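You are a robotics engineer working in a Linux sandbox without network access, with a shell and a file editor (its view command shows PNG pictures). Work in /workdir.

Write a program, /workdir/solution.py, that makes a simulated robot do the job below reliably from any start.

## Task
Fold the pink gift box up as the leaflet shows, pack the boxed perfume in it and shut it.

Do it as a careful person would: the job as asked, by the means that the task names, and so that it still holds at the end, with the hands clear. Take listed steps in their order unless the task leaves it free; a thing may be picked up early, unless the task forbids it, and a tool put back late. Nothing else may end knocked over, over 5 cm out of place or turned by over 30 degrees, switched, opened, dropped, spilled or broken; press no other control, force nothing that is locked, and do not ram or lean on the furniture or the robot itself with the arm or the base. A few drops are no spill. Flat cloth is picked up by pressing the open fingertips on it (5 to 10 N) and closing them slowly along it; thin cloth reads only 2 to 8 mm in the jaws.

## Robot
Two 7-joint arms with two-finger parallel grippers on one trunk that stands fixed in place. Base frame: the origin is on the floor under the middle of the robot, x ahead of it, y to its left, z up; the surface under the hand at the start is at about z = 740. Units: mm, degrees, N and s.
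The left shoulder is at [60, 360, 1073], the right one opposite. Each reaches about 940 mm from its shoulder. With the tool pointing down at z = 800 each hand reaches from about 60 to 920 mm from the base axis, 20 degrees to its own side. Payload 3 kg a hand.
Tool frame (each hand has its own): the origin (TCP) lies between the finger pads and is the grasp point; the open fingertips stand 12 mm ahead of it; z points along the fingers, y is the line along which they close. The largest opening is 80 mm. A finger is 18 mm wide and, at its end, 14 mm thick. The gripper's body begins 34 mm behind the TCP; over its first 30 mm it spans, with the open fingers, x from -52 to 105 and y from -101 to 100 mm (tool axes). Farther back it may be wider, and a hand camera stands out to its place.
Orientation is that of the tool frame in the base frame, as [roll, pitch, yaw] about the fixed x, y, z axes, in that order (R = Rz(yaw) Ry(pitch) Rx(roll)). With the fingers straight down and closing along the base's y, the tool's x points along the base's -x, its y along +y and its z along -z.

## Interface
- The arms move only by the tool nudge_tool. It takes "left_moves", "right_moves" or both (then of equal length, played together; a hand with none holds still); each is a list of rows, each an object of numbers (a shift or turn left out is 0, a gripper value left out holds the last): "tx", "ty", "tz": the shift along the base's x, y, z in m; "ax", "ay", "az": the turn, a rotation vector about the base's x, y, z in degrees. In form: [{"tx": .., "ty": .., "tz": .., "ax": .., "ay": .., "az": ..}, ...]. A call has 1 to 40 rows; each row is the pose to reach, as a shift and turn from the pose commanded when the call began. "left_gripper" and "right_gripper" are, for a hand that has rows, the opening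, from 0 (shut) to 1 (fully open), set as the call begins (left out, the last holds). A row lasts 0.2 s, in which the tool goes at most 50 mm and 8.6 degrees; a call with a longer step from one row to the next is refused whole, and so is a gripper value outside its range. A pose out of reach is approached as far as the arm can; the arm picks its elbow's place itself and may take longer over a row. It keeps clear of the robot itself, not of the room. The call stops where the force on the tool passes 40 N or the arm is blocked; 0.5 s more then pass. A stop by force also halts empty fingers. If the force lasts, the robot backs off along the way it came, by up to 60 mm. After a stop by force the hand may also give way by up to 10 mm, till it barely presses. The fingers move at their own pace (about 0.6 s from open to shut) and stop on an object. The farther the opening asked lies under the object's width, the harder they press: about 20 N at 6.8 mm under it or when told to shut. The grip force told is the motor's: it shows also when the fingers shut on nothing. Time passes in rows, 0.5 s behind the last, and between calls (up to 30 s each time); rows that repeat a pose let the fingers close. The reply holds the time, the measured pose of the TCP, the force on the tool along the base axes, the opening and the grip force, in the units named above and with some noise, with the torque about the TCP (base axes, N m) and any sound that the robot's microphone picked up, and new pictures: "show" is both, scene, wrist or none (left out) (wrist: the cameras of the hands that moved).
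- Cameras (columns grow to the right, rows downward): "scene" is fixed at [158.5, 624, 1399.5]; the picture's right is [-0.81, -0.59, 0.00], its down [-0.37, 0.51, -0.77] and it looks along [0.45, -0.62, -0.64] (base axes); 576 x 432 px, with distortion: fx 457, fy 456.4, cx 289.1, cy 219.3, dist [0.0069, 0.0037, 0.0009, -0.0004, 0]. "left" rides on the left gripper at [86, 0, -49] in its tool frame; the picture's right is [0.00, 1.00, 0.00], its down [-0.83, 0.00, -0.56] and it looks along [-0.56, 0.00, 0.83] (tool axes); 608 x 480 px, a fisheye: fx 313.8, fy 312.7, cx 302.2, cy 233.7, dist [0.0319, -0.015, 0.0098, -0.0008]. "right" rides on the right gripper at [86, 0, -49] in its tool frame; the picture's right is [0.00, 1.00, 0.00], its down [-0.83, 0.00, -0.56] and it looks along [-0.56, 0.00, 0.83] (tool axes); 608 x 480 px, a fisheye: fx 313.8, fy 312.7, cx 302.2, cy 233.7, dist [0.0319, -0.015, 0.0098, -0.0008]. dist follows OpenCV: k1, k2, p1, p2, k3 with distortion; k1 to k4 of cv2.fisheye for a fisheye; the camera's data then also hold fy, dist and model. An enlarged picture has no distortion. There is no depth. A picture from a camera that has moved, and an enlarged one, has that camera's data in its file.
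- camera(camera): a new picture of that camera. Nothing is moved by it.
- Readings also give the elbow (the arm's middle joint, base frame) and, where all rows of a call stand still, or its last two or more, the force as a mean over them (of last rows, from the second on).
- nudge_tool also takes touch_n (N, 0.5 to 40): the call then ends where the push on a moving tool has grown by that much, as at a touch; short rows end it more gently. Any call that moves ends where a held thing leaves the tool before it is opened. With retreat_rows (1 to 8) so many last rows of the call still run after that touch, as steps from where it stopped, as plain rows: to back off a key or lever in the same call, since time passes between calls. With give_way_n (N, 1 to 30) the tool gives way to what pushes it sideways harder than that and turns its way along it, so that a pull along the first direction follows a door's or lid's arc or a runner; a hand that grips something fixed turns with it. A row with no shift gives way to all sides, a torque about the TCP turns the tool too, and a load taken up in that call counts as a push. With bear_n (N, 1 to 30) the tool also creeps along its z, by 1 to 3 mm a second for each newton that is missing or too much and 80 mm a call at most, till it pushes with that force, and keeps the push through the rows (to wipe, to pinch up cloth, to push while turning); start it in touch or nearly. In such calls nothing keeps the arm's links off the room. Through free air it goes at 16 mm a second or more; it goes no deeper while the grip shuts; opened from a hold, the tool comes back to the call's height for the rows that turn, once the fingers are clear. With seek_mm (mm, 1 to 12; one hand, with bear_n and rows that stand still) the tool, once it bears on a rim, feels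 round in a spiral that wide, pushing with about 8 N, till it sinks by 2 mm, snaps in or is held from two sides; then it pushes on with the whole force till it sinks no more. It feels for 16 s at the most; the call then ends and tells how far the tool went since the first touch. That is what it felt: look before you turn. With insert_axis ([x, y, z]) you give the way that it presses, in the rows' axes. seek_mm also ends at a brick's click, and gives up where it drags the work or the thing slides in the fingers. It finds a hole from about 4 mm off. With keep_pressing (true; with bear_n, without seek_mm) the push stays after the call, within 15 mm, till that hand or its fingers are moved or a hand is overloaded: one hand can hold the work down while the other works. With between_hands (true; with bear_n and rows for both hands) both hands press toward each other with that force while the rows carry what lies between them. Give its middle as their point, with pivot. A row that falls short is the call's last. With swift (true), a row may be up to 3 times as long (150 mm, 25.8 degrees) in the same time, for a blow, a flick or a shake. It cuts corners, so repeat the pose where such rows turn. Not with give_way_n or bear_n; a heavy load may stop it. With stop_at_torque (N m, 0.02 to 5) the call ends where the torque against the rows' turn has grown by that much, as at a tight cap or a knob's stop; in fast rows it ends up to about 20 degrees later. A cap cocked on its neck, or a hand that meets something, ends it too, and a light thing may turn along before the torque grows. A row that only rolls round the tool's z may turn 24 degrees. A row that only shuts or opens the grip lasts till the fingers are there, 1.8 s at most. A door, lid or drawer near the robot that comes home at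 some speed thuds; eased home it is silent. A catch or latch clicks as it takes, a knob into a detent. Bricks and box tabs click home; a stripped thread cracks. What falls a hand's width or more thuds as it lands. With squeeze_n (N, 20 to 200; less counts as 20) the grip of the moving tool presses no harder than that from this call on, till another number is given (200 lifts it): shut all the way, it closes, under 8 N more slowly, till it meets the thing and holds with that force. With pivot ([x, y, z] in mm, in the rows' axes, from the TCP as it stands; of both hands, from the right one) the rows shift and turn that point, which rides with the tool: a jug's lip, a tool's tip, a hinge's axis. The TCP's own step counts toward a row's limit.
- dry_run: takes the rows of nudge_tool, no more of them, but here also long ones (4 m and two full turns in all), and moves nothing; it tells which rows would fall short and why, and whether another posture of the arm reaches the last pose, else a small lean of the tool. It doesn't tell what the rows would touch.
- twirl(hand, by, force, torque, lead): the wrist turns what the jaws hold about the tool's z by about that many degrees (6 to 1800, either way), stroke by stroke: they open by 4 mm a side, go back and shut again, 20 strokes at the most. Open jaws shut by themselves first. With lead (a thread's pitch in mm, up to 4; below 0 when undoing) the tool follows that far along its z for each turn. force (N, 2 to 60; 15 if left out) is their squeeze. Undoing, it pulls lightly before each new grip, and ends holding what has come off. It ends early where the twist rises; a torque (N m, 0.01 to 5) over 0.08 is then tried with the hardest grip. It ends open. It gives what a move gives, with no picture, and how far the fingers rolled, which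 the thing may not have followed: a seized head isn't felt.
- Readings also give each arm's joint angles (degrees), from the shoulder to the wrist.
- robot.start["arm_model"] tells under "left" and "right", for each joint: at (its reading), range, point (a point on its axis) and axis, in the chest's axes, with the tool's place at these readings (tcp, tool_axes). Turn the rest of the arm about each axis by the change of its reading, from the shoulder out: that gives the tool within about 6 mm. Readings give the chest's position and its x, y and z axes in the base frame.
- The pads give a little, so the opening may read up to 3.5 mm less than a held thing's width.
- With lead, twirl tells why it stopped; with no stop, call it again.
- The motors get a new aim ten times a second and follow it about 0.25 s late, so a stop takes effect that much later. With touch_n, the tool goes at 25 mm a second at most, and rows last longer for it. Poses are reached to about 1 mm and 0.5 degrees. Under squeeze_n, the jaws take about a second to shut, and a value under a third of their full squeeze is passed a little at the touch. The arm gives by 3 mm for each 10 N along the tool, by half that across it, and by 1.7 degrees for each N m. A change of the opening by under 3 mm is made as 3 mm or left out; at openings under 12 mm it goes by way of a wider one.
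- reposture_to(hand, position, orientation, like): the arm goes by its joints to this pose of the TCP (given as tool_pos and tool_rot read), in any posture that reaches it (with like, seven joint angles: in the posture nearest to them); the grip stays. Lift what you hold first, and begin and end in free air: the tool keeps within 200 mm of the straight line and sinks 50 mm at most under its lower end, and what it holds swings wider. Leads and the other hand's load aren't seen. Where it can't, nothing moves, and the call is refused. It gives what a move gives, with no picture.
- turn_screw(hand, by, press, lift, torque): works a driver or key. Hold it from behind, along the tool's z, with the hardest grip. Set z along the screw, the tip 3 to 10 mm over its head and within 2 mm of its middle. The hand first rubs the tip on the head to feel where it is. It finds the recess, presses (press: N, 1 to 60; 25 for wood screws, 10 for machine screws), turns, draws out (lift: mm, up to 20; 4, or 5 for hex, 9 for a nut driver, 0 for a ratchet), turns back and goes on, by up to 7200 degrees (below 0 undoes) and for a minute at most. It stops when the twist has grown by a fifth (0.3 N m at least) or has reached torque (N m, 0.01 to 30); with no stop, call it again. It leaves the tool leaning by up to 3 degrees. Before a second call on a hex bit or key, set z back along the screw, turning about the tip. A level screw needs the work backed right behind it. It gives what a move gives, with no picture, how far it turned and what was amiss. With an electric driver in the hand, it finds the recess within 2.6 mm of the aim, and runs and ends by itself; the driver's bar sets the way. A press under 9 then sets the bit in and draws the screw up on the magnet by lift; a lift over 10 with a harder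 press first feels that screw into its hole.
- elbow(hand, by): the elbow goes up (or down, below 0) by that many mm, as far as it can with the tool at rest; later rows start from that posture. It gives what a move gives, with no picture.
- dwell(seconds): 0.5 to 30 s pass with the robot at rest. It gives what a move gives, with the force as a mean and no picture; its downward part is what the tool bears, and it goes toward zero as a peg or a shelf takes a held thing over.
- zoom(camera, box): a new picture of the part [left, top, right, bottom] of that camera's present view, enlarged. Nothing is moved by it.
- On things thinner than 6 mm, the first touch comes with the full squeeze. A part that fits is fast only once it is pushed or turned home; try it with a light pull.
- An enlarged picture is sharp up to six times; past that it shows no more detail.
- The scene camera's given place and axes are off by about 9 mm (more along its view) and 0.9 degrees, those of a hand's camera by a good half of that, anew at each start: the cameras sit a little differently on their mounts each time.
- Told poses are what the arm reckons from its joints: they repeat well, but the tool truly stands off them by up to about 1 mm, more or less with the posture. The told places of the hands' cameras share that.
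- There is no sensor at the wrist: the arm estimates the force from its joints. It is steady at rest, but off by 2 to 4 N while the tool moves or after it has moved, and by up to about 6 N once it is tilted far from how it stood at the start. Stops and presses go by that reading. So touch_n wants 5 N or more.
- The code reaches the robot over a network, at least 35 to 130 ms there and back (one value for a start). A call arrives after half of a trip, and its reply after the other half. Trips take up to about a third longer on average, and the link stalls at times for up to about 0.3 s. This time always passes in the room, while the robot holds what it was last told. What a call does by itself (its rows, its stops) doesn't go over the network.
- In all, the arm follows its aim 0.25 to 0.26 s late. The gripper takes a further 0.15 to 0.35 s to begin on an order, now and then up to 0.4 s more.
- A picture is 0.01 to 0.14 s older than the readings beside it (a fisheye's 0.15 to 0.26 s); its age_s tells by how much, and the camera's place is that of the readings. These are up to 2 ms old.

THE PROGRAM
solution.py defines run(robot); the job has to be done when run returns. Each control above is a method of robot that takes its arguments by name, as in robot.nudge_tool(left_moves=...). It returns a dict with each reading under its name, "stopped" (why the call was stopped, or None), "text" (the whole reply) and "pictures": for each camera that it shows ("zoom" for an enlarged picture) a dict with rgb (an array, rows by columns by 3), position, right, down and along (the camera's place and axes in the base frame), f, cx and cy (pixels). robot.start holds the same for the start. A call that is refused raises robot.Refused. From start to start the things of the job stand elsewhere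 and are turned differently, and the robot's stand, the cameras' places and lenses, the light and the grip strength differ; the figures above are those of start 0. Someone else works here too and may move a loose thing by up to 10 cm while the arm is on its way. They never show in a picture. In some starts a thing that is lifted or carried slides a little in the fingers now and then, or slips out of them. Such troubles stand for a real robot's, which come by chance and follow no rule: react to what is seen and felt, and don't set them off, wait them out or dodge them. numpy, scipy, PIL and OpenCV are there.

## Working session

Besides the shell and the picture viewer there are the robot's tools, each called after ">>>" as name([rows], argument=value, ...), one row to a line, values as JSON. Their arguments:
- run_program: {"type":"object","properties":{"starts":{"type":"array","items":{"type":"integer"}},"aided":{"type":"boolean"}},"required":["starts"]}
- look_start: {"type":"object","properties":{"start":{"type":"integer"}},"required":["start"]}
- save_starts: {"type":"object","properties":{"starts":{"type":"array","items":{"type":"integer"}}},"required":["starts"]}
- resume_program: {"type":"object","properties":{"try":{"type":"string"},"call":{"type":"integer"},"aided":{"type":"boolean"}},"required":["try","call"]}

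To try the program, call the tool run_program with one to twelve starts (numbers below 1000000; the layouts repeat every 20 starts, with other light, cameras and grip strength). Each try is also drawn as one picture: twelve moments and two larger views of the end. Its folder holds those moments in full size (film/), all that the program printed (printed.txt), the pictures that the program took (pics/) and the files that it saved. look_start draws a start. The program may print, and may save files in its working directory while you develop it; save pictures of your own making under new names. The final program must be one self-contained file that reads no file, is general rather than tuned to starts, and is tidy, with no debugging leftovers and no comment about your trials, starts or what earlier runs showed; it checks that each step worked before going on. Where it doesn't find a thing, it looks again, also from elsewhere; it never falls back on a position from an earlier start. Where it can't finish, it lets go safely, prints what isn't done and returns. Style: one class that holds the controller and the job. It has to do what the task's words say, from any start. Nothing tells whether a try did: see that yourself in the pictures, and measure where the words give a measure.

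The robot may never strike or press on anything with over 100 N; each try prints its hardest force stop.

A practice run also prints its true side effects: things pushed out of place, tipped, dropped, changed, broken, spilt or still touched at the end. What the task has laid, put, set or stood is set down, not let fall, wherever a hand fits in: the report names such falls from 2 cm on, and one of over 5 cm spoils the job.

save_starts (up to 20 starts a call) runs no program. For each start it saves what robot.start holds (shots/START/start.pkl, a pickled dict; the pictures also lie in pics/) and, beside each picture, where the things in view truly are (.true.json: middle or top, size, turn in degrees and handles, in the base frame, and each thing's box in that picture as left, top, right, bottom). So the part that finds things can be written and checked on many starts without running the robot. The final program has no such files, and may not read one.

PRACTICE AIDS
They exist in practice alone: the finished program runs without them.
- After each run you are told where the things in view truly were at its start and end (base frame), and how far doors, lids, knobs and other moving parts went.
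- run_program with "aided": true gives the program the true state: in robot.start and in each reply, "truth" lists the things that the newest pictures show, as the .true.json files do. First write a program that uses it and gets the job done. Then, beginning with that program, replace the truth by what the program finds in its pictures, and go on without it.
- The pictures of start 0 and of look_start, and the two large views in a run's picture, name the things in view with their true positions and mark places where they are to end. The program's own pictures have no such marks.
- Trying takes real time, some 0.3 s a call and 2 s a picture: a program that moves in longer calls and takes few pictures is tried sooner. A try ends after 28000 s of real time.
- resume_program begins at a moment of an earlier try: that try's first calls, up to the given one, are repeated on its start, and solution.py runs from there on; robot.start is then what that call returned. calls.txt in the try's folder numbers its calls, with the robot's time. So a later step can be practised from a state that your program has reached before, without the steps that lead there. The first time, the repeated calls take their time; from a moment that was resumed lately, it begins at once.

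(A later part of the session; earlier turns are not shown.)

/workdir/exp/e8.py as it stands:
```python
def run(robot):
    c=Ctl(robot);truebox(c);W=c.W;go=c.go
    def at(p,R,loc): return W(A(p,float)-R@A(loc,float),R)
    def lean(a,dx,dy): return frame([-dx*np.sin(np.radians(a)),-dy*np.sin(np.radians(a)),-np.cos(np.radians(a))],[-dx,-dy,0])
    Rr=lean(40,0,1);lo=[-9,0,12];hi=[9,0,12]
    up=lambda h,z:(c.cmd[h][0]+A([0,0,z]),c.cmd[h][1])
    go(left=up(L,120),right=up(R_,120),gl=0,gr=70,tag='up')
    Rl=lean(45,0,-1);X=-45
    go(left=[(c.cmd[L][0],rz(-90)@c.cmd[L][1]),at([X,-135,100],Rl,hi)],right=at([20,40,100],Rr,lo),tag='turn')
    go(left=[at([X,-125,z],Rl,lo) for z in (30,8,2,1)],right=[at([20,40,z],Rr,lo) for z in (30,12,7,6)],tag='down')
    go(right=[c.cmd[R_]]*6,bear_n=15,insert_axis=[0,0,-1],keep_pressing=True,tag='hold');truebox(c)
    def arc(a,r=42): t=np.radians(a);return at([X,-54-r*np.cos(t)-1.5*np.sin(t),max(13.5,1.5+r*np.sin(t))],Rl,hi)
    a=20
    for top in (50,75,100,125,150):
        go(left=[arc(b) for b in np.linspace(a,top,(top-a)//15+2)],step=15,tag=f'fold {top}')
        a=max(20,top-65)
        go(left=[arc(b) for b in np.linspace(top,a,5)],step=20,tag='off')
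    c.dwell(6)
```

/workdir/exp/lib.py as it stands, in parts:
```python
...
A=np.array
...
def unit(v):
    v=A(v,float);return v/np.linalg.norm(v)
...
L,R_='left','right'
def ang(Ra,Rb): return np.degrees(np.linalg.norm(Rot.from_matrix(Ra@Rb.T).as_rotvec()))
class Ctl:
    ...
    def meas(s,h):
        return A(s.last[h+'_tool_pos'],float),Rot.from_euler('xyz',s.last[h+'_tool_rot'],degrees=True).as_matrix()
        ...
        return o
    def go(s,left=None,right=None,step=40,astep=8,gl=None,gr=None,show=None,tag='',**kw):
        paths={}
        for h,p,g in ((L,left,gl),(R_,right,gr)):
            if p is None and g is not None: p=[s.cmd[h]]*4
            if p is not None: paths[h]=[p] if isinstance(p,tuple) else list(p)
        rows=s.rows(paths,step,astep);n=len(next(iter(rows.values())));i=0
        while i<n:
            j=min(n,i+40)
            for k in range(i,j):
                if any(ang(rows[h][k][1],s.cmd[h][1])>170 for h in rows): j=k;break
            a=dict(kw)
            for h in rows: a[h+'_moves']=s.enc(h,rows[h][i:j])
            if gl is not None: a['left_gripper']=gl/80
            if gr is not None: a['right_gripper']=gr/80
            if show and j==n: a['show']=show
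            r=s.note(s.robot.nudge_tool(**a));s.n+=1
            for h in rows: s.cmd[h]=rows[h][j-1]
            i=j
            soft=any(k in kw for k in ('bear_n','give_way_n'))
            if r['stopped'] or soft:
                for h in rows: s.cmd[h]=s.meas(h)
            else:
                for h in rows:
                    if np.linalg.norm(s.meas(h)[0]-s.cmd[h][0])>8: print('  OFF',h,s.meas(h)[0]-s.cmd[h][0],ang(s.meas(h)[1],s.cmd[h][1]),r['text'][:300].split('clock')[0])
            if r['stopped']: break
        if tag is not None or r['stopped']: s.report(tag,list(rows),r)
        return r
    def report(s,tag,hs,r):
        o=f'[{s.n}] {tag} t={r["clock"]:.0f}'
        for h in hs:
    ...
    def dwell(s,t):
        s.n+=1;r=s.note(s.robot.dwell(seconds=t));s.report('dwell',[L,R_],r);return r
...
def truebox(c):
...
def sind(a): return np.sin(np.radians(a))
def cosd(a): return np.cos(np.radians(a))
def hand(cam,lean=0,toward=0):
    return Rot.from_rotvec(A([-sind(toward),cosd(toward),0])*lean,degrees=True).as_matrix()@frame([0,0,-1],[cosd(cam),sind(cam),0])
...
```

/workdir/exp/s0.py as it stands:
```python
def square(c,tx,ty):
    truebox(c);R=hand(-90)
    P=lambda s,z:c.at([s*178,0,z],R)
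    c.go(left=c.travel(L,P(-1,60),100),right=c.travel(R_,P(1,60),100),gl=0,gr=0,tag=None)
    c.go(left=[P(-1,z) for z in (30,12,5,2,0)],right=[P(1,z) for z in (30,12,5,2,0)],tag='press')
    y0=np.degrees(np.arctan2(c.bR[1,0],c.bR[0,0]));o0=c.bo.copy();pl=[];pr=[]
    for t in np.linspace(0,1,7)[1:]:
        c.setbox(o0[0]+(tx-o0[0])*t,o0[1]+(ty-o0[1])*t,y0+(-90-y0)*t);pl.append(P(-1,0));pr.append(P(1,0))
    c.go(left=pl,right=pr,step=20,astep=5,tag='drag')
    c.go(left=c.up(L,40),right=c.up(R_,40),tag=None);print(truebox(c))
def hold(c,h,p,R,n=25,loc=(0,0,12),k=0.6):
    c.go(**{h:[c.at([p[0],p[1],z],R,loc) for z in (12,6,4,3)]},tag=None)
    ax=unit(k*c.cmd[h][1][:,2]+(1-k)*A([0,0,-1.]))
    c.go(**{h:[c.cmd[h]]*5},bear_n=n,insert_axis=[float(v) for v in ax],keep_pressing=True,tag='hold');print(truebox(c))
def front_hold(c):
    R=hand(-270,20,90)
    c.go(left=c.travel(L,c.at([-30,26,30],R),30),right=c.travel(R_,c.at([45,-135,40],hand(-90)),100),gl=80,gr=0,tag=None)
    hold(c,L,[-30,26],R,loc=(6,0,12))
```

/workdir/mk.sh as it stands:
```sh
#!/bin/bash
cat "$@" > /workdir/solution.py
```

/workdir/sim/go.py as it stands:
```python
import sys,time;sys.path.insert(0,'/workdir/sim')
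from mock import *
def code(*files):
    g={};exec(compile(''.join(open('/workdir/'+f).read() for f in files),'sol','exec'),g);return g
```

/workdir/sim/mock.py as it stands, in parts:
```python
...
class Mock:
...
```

View /workdir/runs/019_start0/film.png

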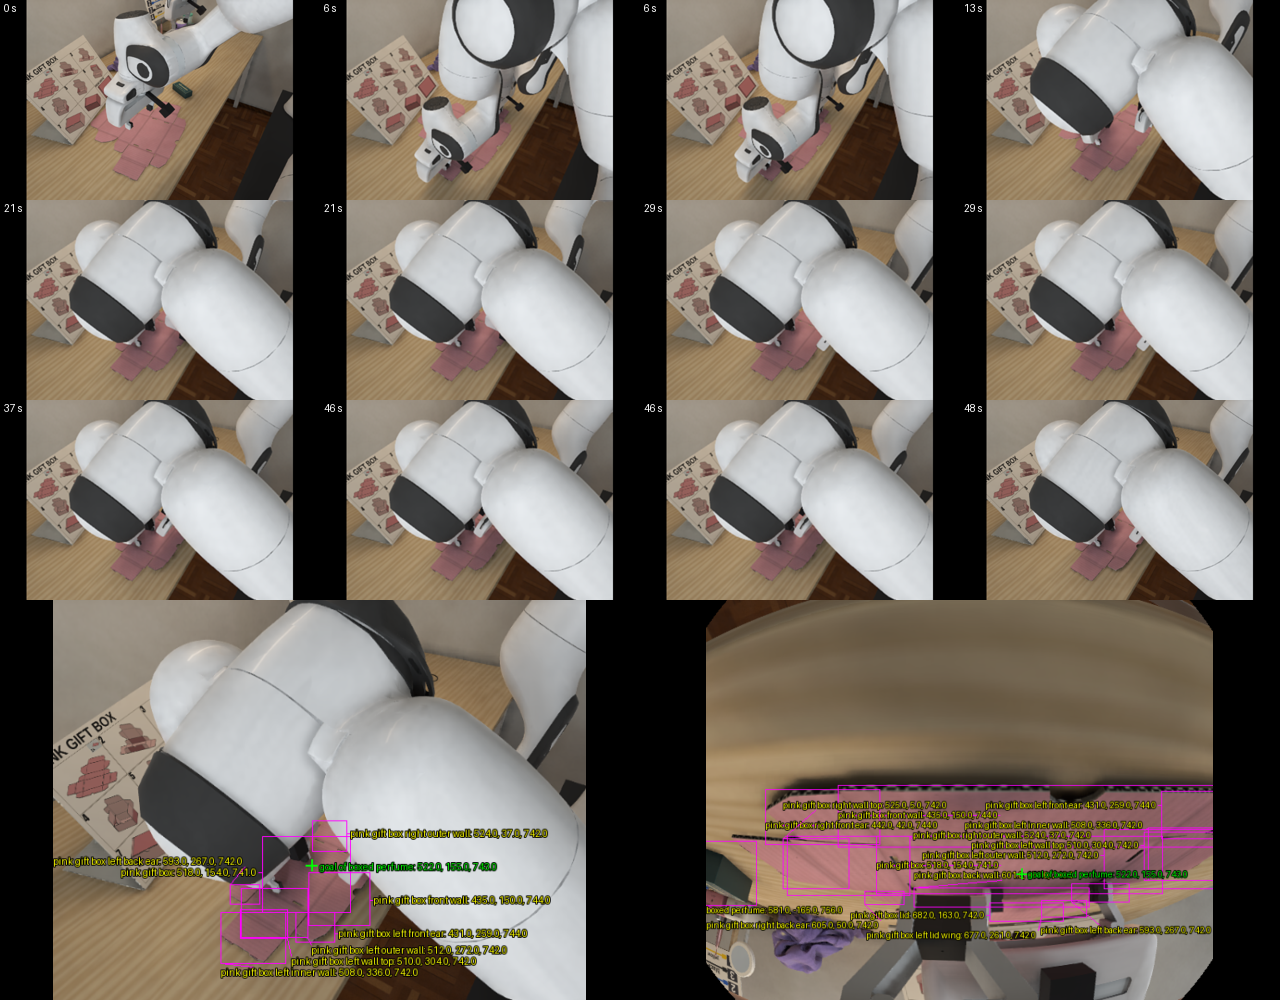

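View /workdir/runs/019_start15/film.png

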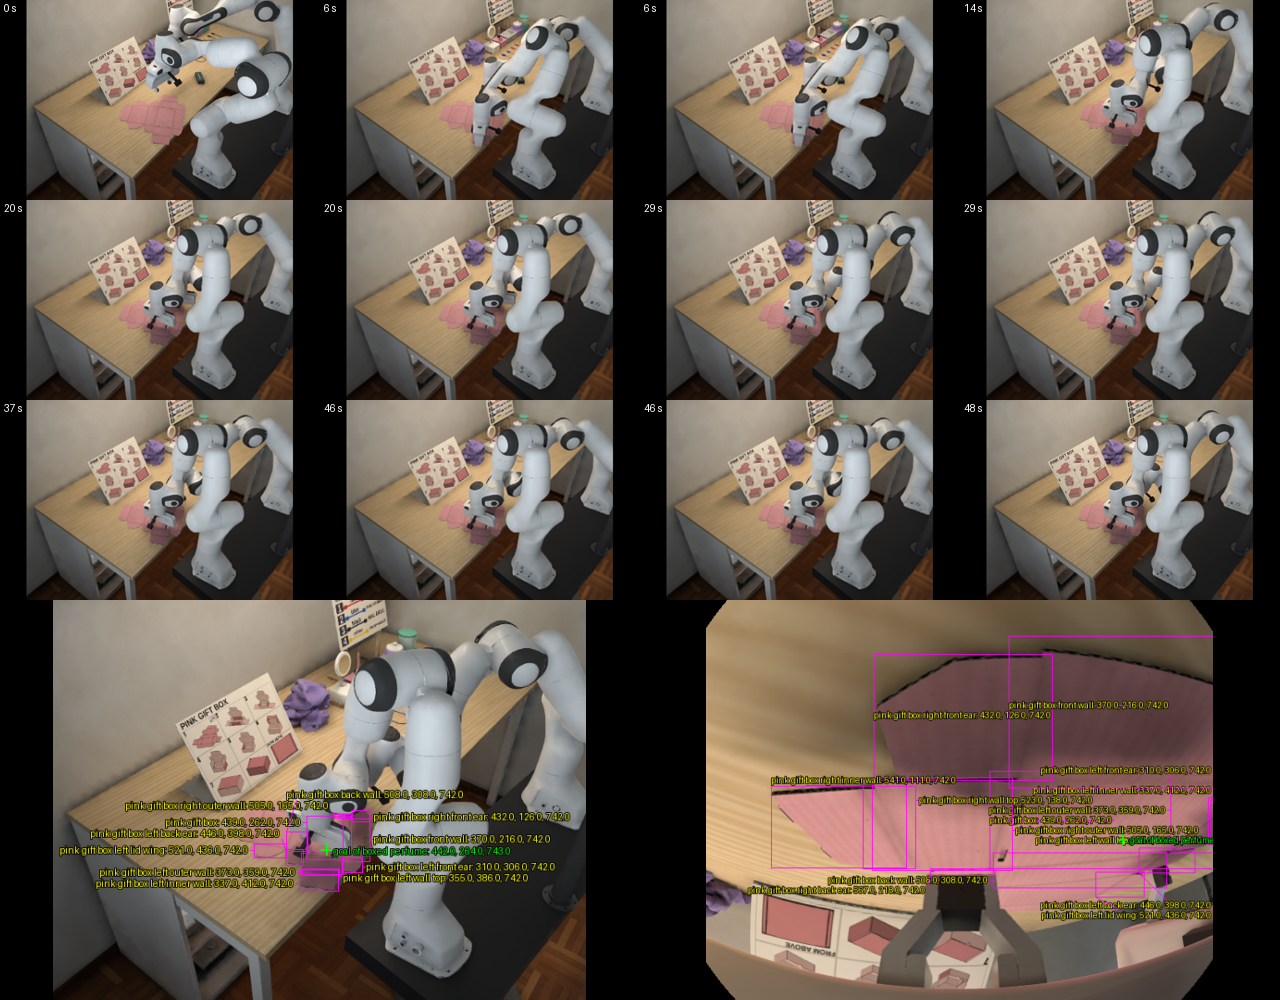

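```bash
cd /workdir && cut -c1-200 runs/018_start0/printed.txt | head -40; cut -c1-200 runs/014_start0/printed.txt | head -40
```

```text
[2] press t=5 L p=-178,-0,15 e=-0.2,-0.1,3.1 F=1,-1,9 o=0 R p=178,1,15 e=-0.3,0.6,3.2 F=1,-0,6 o=0 |  | 532,153,742 -80 0
[3] drag t=6 L p=-177,0,15 e=1.2,0.2,3.1 F=4,-0,8 o=0 R p=179,1,15 e=0.6,1.2,2.9 F=2,2,7 o=0 |  | 510,177,742 -89 0
[510.1 177.6 -88.9]
[8] hold t=16 L p=-30,25,17 e=0.0,0.0,0.0 F=-3,-5,27 o=80 |  | 510,178,741 -89 0
[510.1 177.6 -88.9]
[10] narrow 5 t=19 R p=45,-120,13 e=0.0,-3.7,0.1 F=1,-9,1 o=0 |  | 511,177,741 -89 0
[11] lift t=20 R p=45,-115,24 e=-0.1,-0.3,0.1 F=1,1,-3 o=0 | F=1 | 511,177,741 -89 0
[12] wait t=22 R p=45,-115,24 e=-0.2,-0.4,0.0 F=1,1,-3 o=0 | F=1 | 511,177,741 -89 0
[511.1 177.4 -88.9]
[14] narrow 3 t=24 R p=45,-120,12 e=0.2,-2.1,-0.4 F=2,-5,-1 o=0 |  | 511,177,741 -89 0
[15] lift t=26 R p=45,-117,24 e=-0.1,-0.3,-0.3 F=1,1,0 o=0 | F=1 | 511,177,741 -89 0
[16] wait t=27 R p=45,-117,24 e=-0.0,-0.6,-0.1 F=1,1,-0 o=0 | F=1 | 511,177,741 -89 0
[511.2 177.1 -88.7]
[20] back 5 t=34 R p=50,-124,12 e=-0.2,-3.5,-0.4 F=3,-9,1 o=0 |  | 511,177,741 -89 0
[21] lift t=35 R p=50,-123,22 e=-0.2,-3.0,-1.8 F=0,-6,-3 o=0 | F=10 | 511,177,741 -89 0
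[22] wait t=37 R p=50,-123,22 e=-0.2,-2.9,-1.7 F=1,-6,-2 o=0 | F=10 | 511,177,741 -89 0
[511.4 177.1 -88.7]
[24] back 3 t=39 R p=51,-125,13 e=0.6,-1.7,0.1 F=1,-7,-0 o=0 |  | 512,177,741 -88 0
[25] lift t=40 R p=50,-124,23 e=0.3,-2.4,-1.5 F=-1,-5,-4 o=0 | F=8 | 512,177,741 -88 0
[26] wait t=42 R p=50,-124,23 e=0.3,-2.3,-1.4 F=-0,-5,-4 o=0 | F=8 | 512,177,741 -88 0
[511.9 177.  -88.7]
[2] push -112.3 t=18 R p=50,-126,13 e=0.4,-0.4,0.5 F=-2,-2,-1 o=0 |  | 514,169,741 -83 0
      [514.1 169.1 -83. ] [-6.5  1.4 17.6]
[3] push -111 t=19 R p=50,-125,13 e=0.2,-0.3,0.3 F=-0,-3,-2 o=0 |  | 514,169,741 -83 0
      [514.2 169.  -83. ] [-6.7  1.8 17.7]
[4] push -109.5 t=20 R p=50,-124,13 e=0.2,-0.9,0.2 F=-0,-4,-1 o=0 |  | 515,169,741 -83 0
      [515.2 169.  -83. ] [-4.3  0.8 16.6]
[5] push -108 t=20 R p=50,-124,13 e=0.2,-2.2,0.2 F=0,-6,-1 o=0 |  | 515,169,741 -83 0
      [515.2 169.  -83. ] [-3.6  0.6 18.8]
[6] push -106 t=21 R p=50,-122,13 e=0.1,-2.1,0.0 F=1,-8,-0 o=0 |  | 517,169,741 -83 0
      [516.7 169.5 -82.8] [-1.5  1.2 16.7]
[7] back t=22 R p=50,-129,13 e=0.3,0.2,0.6 F=0,-1,-2 o=0 |  | 517,169,741 -83 0
[516.7 169.5 -82.8]
[8] pre t=24 R p=50,-125,12 e=-0.2,-1.9,-0.2 F=1,-4,1 o=0 |  | 517,169,741 -83 0
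[9] lift t=25 R p=50,-124,22 e=0.1,-2.3,-2.3 F=-0,-4,-4 o=0 | F=9 | 517,169,742 -83 0
[10] lift t=26 R p=50,-115,43 e=-0.2,-0.5,0.9 F=1,-1,-0 o=0 |  | 517,169,741 -83 0
[11] lift t=27 R p=50,-108,50 e=0.1,0.6,0.3 F=1,1,-1 o=0 |  | 517,169,741 -83 0
[12] off t=27 R p=50,-135,40 e=0.5,0.8,0.1 F=-0,0,1 o=0 |  | 517,169,741 -83 0
[517.  169.2 -82.7]
[13] pre t=29 R p=50,-125,13 e=-0.4,-1.8,0.4 F=1,-6,2 o=0 |  | 517,169,741 -83 0
[14] lift t=30 R p=50,-122,25 e=-0.0,-0.2,0.5 F=-0,-1,-0 o=0 |  | 517,169,741 -82 0
[15] lift t=31 R p=50,-115,43 e=-0.0,-0.2,0.7 F=-1,-1,0 o=0 |  | 517,169,741 -82 0
[16] lift t=32 R p=49,-109,50 e=-0.7,0.0,0.2 F=-2,0,-2 o=0 |  | 517,169,741 -82 0
[17] off t=33 R p=51,-135,40 e=0.7,0.2,0.1 F=-0,-2,-1 o=0 |  | 517,169,741 -82 0
[517.4 169.2 -82.5]
[18] pre t=34 R p=50,-125,13 e=0.1,-2.0,0.5 F=0,-5,2 o=0 |  | 517,169,741 -82 0
[19] lift t=35 R p=50,-124,22 e=0.2,-2.3,-2.2 F=-0,-4,-1 o=0 | F=9 | 517,169,742 -82 0
[20] lift t=36 R p=51,-118,40 e=0.8,-3.8,-2.0 F=4,-9,-2 o=0 | F=20 B=3 lo=1 | 519,169,744 -82 3
[21] lift t=37 R p=51,-111,49 e=0.7,-2.5,-1.1 F=3,-8,-2 o=0 | F=38 lo=1 | 519,169,741 -82 0
[22] off t=38 R p=51,-136,40 e=0.5,-0.0,-0.3 F=-2,-1,-0 o=0 | F=13 lo=1 | 519,169,741 -82 0
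[519.  169.4 -82.3]
[24] fold 55 t=41 R p=49,-102,43 e=-0.6,-1.4,1.1 F=2,-4,0 o=0 | F=54 lo=1 | 519,169,741 -82 0
[25] off t=43 R p=50,-118,25 e=-0.5,-2.4,0.7 F=0,-7,3 o=0 | F=26 lo=1 | 519,169,741 -82 0
[26] fold 75 t=46 R p=49,-88,50 e=-1.3,-2.3,0.8 F=1,-4,-0 o=0 | F=71 lo=1 | 519,169,741 -82 0
[27] off t=48 R p=50,-115,26 e=-0.2,0.3,0.2 F=-1,-1,-0 o=0 | F=34 lo=1 | 519,169,741 -82 0
[28] fold 95 t=50 R p=50,-71,52 e=-0.4,-1.3,0.7 F=-1,-4,-3 o=0 | F=92 lo=1 | 519,169,742 -82 0
[29] off t=52 R p=50,-109,33 e=-0.1,0.5,0.3 F=1,1,-1 o=0 | F=45 lo=1 | 519,169,741 -82 0
[30] fold 105 t=54 R p=50,-62,50 e=-0.0,-0.8,0.5 F=2,-3,-1 o=0 | F=103 lo=1 | 519,169,741 -82 0
[31] off t=56 R p=50,-103,40 e=-0.3,0.7,0.7 F=1,0,-2 o=0 | F=51 lo=1 | 519,169,741 -82 0
[32] fold 115 t=58 R p=50,-53,48 e=-0.1,-0.2,0.4 F=2,-4,-1 o=0 | F=114 lo=1 | 519,169,741 -82 0
[33] off t=59 R p=50,-97,44 e=0.2,0.6,0.1 F=1,0,-1 o=0 | F=60 lo=1 | 519,169,741 -82 0
```

```bash
cd /workdir && python3 - <<'EOF'
s=open('exp/lib.py').read()
s=s.replace("def go(s,left=None,right=None,step=40,astep=8,gl=None,gr=None,show=None,tag='',**kw):","def go(s,left=None,right=None,step=40,astep=8,gl=None,gr=None,show=None,tag='',free=False,**kw):")
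s=s.replace("""print('  OFF',h,s.meas(h)[0]-s.cmd[h][0],ang(s.meas(h)[1],s.cmd[h][1]),r['text'][:300].split('clock')[0])
""","""print('  OFF',h,s.meas(h)[0]-s.cmd[h][0],round(ang(s.meas(h)[1],s.cmd[h][1])),r['text'][:300].split('clock')[0])
""")
s=s.replace("""        if tag is not None or r['stopped']: s.report(tag,list(rows),r)
""","""        if tag is not None or r['stopped']: s.report(tag,list(rows),r)
        if free:
            for h in rows: s.cmd[h]=s.meas(h)
""")
s+='''
def dirw(c,v): return [float(x) for x in c.bR@unit(v)]
'''
open('exp/lib.py','w').write(s)
EOF
cat > exp/s1.py <<'EOF'
OUT=A([(-211,-38),(-211,38),(-124,194),(-63,264),(63,264),(124,194),(211,38),(211,-38),(135,-94),(110,-107.5),(85,-112.3),(-85,-112.3),(-110,-107.5),(-135,-94)],float)
def place(c):
    truebox(c);P=OUT@c.bR[:2,:2].T+c.bo[:2];pf=c.T['boxed perfume']['centre']
    return max(P[:,0].min()+112.3-10,410),max(c.bo[1],pf[1]+320)
def face(hinge,b,r,sg=-1,t=1.5):
    """(y,z) of the point r along a wall's outer face"""
    return hinge+sg*(r*cosd(b)+t*sind(b)),1.5+r*sind(b)-t*cosd(b)
def front_lift(c):
    RL=hand(-270,24,90)
    P=lambda y,z,l=0:c.at([38,y,z],hand(0,l,-90),(0,-13.5,12))
    c.go(left=c.travel(L,c.at([-24,0,30],RL),30),right=c.travel(R_,P(-135,30),60),gl=80,gr=0,tag=None,free=True)
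    hold(c,L,[-24,0],RL,loc=(6,0,12))
    c.go(right=[P(-125,20),P(-118,8),P(-117,2),P(-116,0.6)],tag=None)
    aa=[0]*6+[4,8,13,19,26,33,40,45]
    c.go(right=[P(-54-56*cosd(a),0.6+56*sind(a),np.clip(a-15,0,25)) for a in aa],bear_n=12,insert_axis=dirw(c,[0,1,0]),tag='lift')
    c.go(right=[P(*face(-54,b,50),25) for b in (65,75,85,85,85,85)],tag='push')
    c.go(right=[P(*face(-54,b,50),25) for b in (70,50,35)]+[P(-130,40,0)],tag='off',free=True);truebox(c)
def front_fold(c,tops=(147,)):
    R=hand(-90,20,-90);RL=hand(-270,20,90)
    Q=lambda b,r=48:c.at([50,*face(-54,b,r)],R,(-8.7,0,12))
    c.go(left=[c.up(L,15),c.at([-30,26,20],RL)],right=[c.cmd[R_],c.at([50,-125,30],R,(-8.7,0,12))],tag=None,free=True)
    hold(c,L,[-30,26],RL,loc=(6,0,12));a=25
    for top in tops:
        c.go(right=[Q(b) for b in np.linspace(a,top,int((top-a)/14)+2)],step=30,tag=f'fold {top}')
        c.dwell(5);a=60
        c.go(right=[Q(b) for b in np.linspace(top,a,6)],step=30,tag='off')
    print(truebox(c))
EOF
cat > exp/e13.py <<'EOF'
def run(robot):
    c=Ctl(robot)
    square(c,*place(c));front_lift(c);front_fold(c,(128,149))
EOF
cat > /tmp/t.py <<'EOF'
import sys;sys.path.insert(0,'/workdir/sim')
from go import *
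for s,mu in ((0,0.55),(0,1.0)):
    m=Mock(s,mu_finger=mu);code('exp/lib.py','exp/s0.py','exp/s1.py','exp/e13.py')['run'](m)
EOF
time python3 /tmp/t.py | cut -c1-200
```

```text
[2] press t=4 L p=-178,0,15 e=-0.0,0.0,2.9 F=-0,0,10 o=0 R p=178,0,15 e=0.0,0.0,2.9 F=0,0,10 o=-0 |  | 532,153,742 -80 0
[3] drag t=6 L p=-178,-1,15 e=0.2,-0.8,3.0 F=1,-3,10 o=0 R p=178,1,15 e=-0.0,1.1,3.0 F=-0,4,10 o=-0 |  | 512,155,742 -89 0
[511.9 154.8 -88.7]
[8] hold t=16 L p=-24,-1,17 e=0.0,0.0,0.0 F=-0,5,25 o=80 |  | 512,155,741 -89 0
[511.9 154.8 -88.7]
    !! {'arms close': (19, 7, 7)}
    !! {'arms close': (13, 7, 7)}
[10] lift t=22 R p=38,-111,47 e=0.0,0.0,0.0 F=1,-12,4 o=-1 | F=42 | 513,155,741 -88 0
    !! {'arms close': (18, 8, 7)}
[11] push t=24 R p=38,-74,55 e=-0.2,3.3,-1.3 F=0,0,0 o=-0 | F=10 | 514,155,741 -88 0
[12] off t=26 R p=38,-140,51 e=-0.2,3.3,-1.3 F=0,0,0 o=-0 | F=10 | 513,155,741 -88 0
[15] hold t=32 L p=-30,24,17 e=0.0,0.0,0.0 F=-0,4,25 o=80 | F=10 | 513,155,741 -88 0
[513.3 155.1 -87.8]
[16] fold 128 t=35 R p=50,-38,49 e=0.0,-0.0,0.0 F=0,0,0 o=-0 | F=10 | 513,155,741 -88 0
[17] dwell t=39 L p=-30,24,17 e=-0.0,-0.5,0.0 F=-0,2,25 o=80 R p=50,-38,49 e=0.0,0.0,-0.0 F=0,0,0 o=-0 | F=10 | 513,155,741 -88 0
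[18] off t=41 R p=50,-92,51 e=0.0,0.0,0.0 F=0,0,0 o=0 | F=10 | 513,155,741 -88 0
    !! {'arms close': (11, 10, 7)}
[19] fold 149 t=43 R p=50,-26,36 e=0.0,-0.0,0.0 F=0,0,0 o=-0 | F=10 | 513,155,741 -88 0
[20] dwell t=48 L p=-30,24,17 e=-0.0,-0.8,0.0 F=-0,1,25 o=80 R p=50,-26,36 e=0.0,0.0,-0.0 F=0,0,0 o=-0 | F=10 | 513,155,741 -88 0
    !! {'arms close': (9, 10, 7)}
[21] off t=50 R p=50,-92,51 e=0.0,0.0,0.0 F=0,0,0 o=0 | F=10 | 513,155,741 -88 0
[513.2 155.1 -87.8]
[2] press t=4 L p=-178,0,15 e=-0.0,0.0,2.9 F=-0,0,10 o=0 R p=178,0,15 e=0.0,0.0,2.9 F=0,0,10 o=-0 |  | 532,153,742 -80 0
[3] drag t=6 L p=-178,-1,15 e=0.2,-0.8,3.0 F=1,-3,10 o=0 R p=178,1,15 e=-0.0,1.1,3.0 F=-0,4,10 o=-0 |  | 511,155,742 -89 0
[510.6 154.8 -89.2]
[8] hold t=16 L p=-24,-1,17 e=0.0,0.0,0.0 F=-0,5,25 o=80 |  | 511,155,741 -89 0
[510.6 154.8 -89.2]
    !! {'arms close': (19, 7, 7)}
    !! {'arms close': (13, 7, 7)}
[10] lift t=22 R p=38,-112,47 e=0.0,0.0,0.0 F=1,-12,4 o=-1 | F=42 | 511,155,741 -89 0
    !! {'arms close': (24, 8, 7)}
[11] push t=24 R p=38,-77,64 e=-0.1,0.2,7.9 F=0,-11,32 o=1 | F=81 | 513,155,741 -88 0
[12] off t=26 R p=38,-140,51 e=-0.2,3.3,-1.3 F=0,0,0 o=-0 | F=30 | 514,156,741 -88 0
[15] hold t=32 L p=-30,24,17 e=0.0,0.0,0.0 F=-0,4,25 o=80 | F=30 | 513,155,741 -88 0
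[513.3 155.4 -87.8]
[16] fold 128 t=35 R p=50,-40,49 e=-0.1,-1.6,0.7 F=-0,-6,2 o=0 | F=126 | 513,155,741 -88 0
[17] dwell t=39 L p=-30,25,17 e=0.0,-0.4,0.0 F=0,2,25 o=80 R p=50,-39,49 e=-0.0,-1.0,0.6 F=-0,-3,2 o=0 | F=126 | 513,155,741 -88 0
[18] off t=41 R p=50,-92,51 e=0.0,0.0,0.0 F=0,0,0 o=-0 | F=73 | 513,155,741 -88 0
    !! {'arms close': (20, 10, 7)}
[19] fold 149 t=43 R p=50,-34,46 e=0.0,0.0,0.0 F=0,-5,6 o=0 STOP stopped in row 8 (left hand): the force on the tool passed its limit at 40 N | F=132 lfe=-3 rfe=-3 | 514,155,741 -87 0
[20] dwell t=48 L p=-30,24,17 e=-0.1,-0.6,0.0 F=-0,2,24 o=80 R p=50,-34,46 e=-0.0,-0.0,-0.1 F=0,-6,6 o=-0 | F=132 lfe=-3 rfe=-3 | 514,155,741 -87 0
    !! {'arms close': (16, 10, 7)}
[21] off t=50 R p=50,-90,49 e=-0.1,1.5,-1.7 F=0,0,0 o=0 | F=78 | 531,159,741 -84 0
[531.2 158.9 -84.5]
real	0m30.176s
user	0m29.378s
sys	0m0.147s
```

```bash
cd /workdir && python3 - <<'EOF'
s=open('exp/s1.py').read()
a=s.index("    aa=[0]*6");b=s.index("def front_fold")
s=s[:a]+'''    aa=[0]*6+[4,8,13,19,26,33,40,47]
    c.go(right=[P(-54-56*cosd(a),0.6+56*sind(a),np.clip(a-15,0,25)) for a in aa],bear_n=12,insert_axis=dirw(c,[0,1,0]),tag='lift')
    c.dwell(2)
    c.go(right=P(-130,40,10),tag='off',free=True);truebox(c)
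'''+s[b:]
s=s.replace("Q=lambda b,r=48:c.at([50,*face(-54,b,r)],R,(-8.7,0,12))","Q=lambda b:c.at([50,*face(-54,b,np.interp(b,[8,45],[52,48]))],R,(-8.7,0,12))")
s=s.replace("""loc=(6,0,12));a=25
""","""loc=(6,0,12));a=8
    c.go(right=[c.at([50,-122,z],R,(-8.7,0,12)) for z in (12,7.5)],tag=None)
""")
open('exp/s1.py','w').write(s)
EOF
time python3 /tmp/t.py | cut -c1-200 | grep -v -e press -e drag -e '^\[[0-9.]* [0-9]'
```

```text
[8] hold t=16 L p=-24,-1,17 e=0.0,0.0,0.0 F=-0,5,25 o=80 |  | 512,155,741 -89 0
    !! {'arms close': (19, 7, 7)}
    !! {'arms close': (13, 7, 7)}
[10] lift t=22 R p=38,-110,48 e=0.0,0.0,0.0 F=1,-12,5 o=-1 | F=44 | 513,155,741 -88 0
[11] dwell t=24 L p=-24,-1,17 e=-0.1,-0.0,0.0 F=-0,4,24 o=80 R p=38,-107,47 e=-0.2,3.3,-1.4 F=0,0,0 o=-0 | F=16 | 513,155,741 -88 0
[12] off t=25 R p=38,-142,48 e=-0.2,3.3,-1.4 F=0,0,0 o=-0 | F=16 | 513,155,741 -88 0
[15] hold t=31 L p=-30,24,17 e=0.0,0.0,0.0 F=-0,4,25 o=80 | F=16 | 513,155,741 -88 0
[17] fold 128 t=35 R p=50,-40,49 e=0.0,-1.6,0.9 F=0,-6,3 o=-0 | F=125 | 513,155,741 -88 0
[18] dwell t=40 L p=-30,24,17 e=0.0,-0.4,0.0 F=0,2,25 o=80 R p=50,-39,49 e=0.0,-1.0,0.6 F=0,-3,2 o=-0 | F=126 | 513,155,741 -88 0
[19] off t=42 R p=50,-92,51 e=0.0,0.0,0.0 F=0,0,0 o=-0 | F=73 | 513,155,741 -88 0
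    !! {'arms close': (19, 10, 7)}
  OFF right [-5.9 -0.3  8.7] 0 
[20] fold 149 t=44 R p=50,-32,44 e=0.1,-5.9,8.7 F=0,-21,30 o=0 | F=135 lfe=-8 rfe=-8 | 514,154,741 -87 0
[21] dwell t=49 L p=-30,24,17 e=-0.1,-0.1,-0.0 F=-0,4,25 o=80 R p=50,-32,44 e=0.3,-5.7,7.7 F=1,-20,27 o=-0 | F=135 lfe=-9 rfe=-9 | 514,154,741 -87 0
    !! {'arms close': (19, 10, 7)}
[22] off t=51 R p=50,-92,51 e=0.0,0.0,0.0 F=0,0,0 o=-0 | F=80 | 515,154,741 -87 0
[8] hold t=16 L p=-24,-1,17 e=0.0,0.0,0.0 F=-0,5,25 o=80 |  | 511,155,741 -89 0
    !! {'arms close': (19, 7, 7)}
    !! {'arms close': (13, 7, 7)}
[10] lift t=22 R p=38,-110,48 e=0.0,0.0,0.0 F=1,-12,5 o=-1 | F=44 | 511,155,741 -89 0
[11] dwell t=24 L p=-24,-1,17 e=-0.0,-0.0,-0.0 F=-0,4,24 o=80 R p=38,-110,48 e=-0.1,0.5,-0.0 F=0,-10,5 o=-1 | F=43 | 511,155,741 -89 0
[12] off t=25 R p=38,-142,48 e=-0.2,3.3,-1.4 F=0,0,0 o=-0 | F=18 | 511,155,741 -89 0
[15] hold t=31 L p=-30,24,17 e=0.0,0.0,0.0 F=-0,4,25 o=80 | F=18 | 511,155,741 -89 0
[17] fold 128 t=35 R p=50,-39,50 e=-0.0,-1.6,1.0 F=-0,-5,3 o=-0 | F=125 | 511,155,741 -88 0
[18] dwell t=40 L p=-30,24,17 e=0.0,-0.4,0.0 F=0,2,25 o=80 R p=50,-39,49 e=0.0,-1.0,0.7 F=0,-3,2 o=-0 | F=126 | 511,155,741 -88 0
[19] off t=42 R p=50,-92,51 e=0.0,0.0,0.0 F=0,0,0 o=-0 | F=73 | 511,155,741 -88 0
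    !! {'arms close': (19, 10, 7)}
  OFF right [-5.7 -0.2  8.7] 0 
[20] fold 149 t=44 R p=50,-32,44 e=0.1,-5.7,8.7 F=0,-20,30 o=0 | F=135 lfe=-8 rfe=-8 | 512,154,741 -88 0
[21] dwell t=49 L p=-30,24,17 e=-0.1,-0.1,-0.0 F=-0,4,25 o=80 R p=50,-32,44 e=0.3,-5.7,7.7 F=1,-20,27 o=-0 | F=135 lfe=-9 rfe=-9 | 513,154,741 -87 0
    !! {'arms close': (19, 10, 7)}
[22] off t=51 R p=50,-92,51 e=0.0,0.0,0.0 F=0,0,0 o=-0 | F=80 | 513,154,741 -87 0
real	0m39.923s
user	0m39.536s
sys	0m0.095s
```

```bash
cd /workdir && python3 - <<'EOF'
s=open('exp/s1.py').read()
a=s.index("    aa=[0]*6");b=s.index("def front_fold")
s=s[:a]+'''    way=[(0,56,0)]*6+[(4,56,0),(8,56,0),(13,56,0),(19,56,6),(25,56,14),(30,56,22),(34,55,30),(38,51,35),(43,47,35)]
    c.go(right=[P(-54-r*cosd(a),0.6+r*sind(a),l) for a,r,l in way],bear_n=12,insert_axis=dirw(c,[0,1,0]),tag='lift')
    c.go(right=[P(*face(-54,b,46),30) for b in (65,75,85,85,85,85)],tag='push')
    c.go(right=[P(*face(-54,b,48),25) for b in (70,50,35)]+[P(-130,40,0)],tag='off',free=True);truebox(c)
'''+s[b:]
s=s.replace("""a=8
    c.go(right=[c.at([50,-122,z],R,(-8.7,0,12)) for z in (12,7.5)],tag=None)
""","""a=20
""")
open('exp/s1.py','w').write(s)
EOF
time python3 /tmp/t.py | cut -c1-200 | grep -v -e press -e drag -e '^\[[0-9.]* [0-9]' -e dwell -e hold
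```

```text
    !! {'arms close': (19, 7, 7)}
    !! {'arms close': (13, 7, 7)}
[10] lift t=22 R p=38,-95,35 e=0.0,0.0,0.0 F=0,0,0 o=0 | F=3 | 514,155,741 -87 0
[11] push t=24 R p=38,-77,51 e=0.0,0.0,0.0 F=0,0,0 o=-0 | F=3 | 514,155,741 -87 0
[12] off t=26 R p=38,-143,52 e=0.0,0.0,-0.0 F=0,0,0 o=-0 | F=3 | 514,155,741 -87 0
[514.  155.1 -87.3]
[16] fold 128 t=35 R p=50,-38,49 e=0.0,-0.0,0.0 F=0,0,0 o=-0 | F=3 | 514,155,741 -87 0
[18] off t=41 R p=50,-92,51 e=0.0,0.0,0.0 F=0,0,0 o=0 | F=3 | 514,155,741 -87 0
    !! {'arms close': (11, 10, 7)}
[19] fold 149 t=44 R p=50,-26,36 e=0.0,-0.0,0.0 F=0,0,0 o=-0 | F=3 | 514,155,741 -87 0
    !! {'arms close': (10, 10, 7)}
[21] off t=50 R p=50,-92,51 e=0.0,0.0,0.0 F=0,0,0 o=0 | F=3 | 514,155,741 -87 0
    !! {'arms close': (19, 7, 7)}
    !! {'arms close': (13, 7, 7)}
[10] lift t=22 R p=38,-97,35 e=0.0,0.0,0.0 F=0,0,0 o=0 | F=4 | 513,155,741 -88 0
[11] push t=24 R p=38,-77,51 e=-0.0,0.0,0.0 F=0,0,0 o=-0 | F=4 | 513,155,741 -88 0
[12] off t=26 R p=38,-143,52 e=-0.0,0.0,-0.0 F=0,0,0 o=-0 | F=4 | 513,155,741 -88 0
[16] fold 128 t=35 R p=50,-38,49 e=0.0,-0.0,0.0 F=0,0,0 o=-0 | F=4 | 512,155,741 -88 0
[18] off t=41 R p=50,-92,51 e=0.0,0.0,0.0 F=0,0,0 o=0 | F=4 | 512,155,741 -88 0
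    !! {'arms close': (11, 10, 7)}
[19] fold 149 t=44 R p=50,-26,36 e=0.0,-0.0,0.0 F=0,0,0 o=-0 | F=4 | 512,155,741 -88 0
    !! {'arms close': (10, 10, 7)}
[21] off t=50 R p=50,-92,51 e=0.0,0.0,0.0 F=0,0,0 o=0 | F=4 | 512,155,741 -88 0
real	0m25.976s
user	0m25.843s
sys	0m0.080s
```

```bash
cd /workdir && python3 - <<'EOF'
s=open('exp/s1.py').read()
a=s.index("    way=[");b=s.index("def front_fold")
s=s[:a]+'''    aa=[0]*6+[4,9,15,22,30,38,45,50]
    c.go(right=[P(-54-56*cosd(a),0.6+56*sind(a),np.clip(a-15,0,15)) for a in aa],bear_n=12,insert_axis=dirw(c,[0,1,0]),tag='lift')
    c.dwell(1)
    c.go(right=P(-130,40,10),tag='off',free=True);truebox(c)
'''+s[b:]
s=s.replace("""loc=(6,0,12));a=20
""","""loc=(6,0,12));a=8
    c.go(right=[c.at([50,-122,z],R,(-8.7,0,12)) for z in (12,7.5)],tag=None)
""")
open('exp/s1.py','w').write(s)
s=open('exp/s0.py').read()
s=s.replace(",tag='press')",",tag=None)").replace(",tag='hold');print(truebox(c))",",tag='hold');truebox(c)").replace("tag=None);print(truebox(c))","tag=None,free=True);truebox(c)")
open('exp/s0.py','w').write(s)
EOF
./mk.sh exp/lib.py exp/s0.py exp/s1.py exp/e13.py
```

```text
(no output)
```

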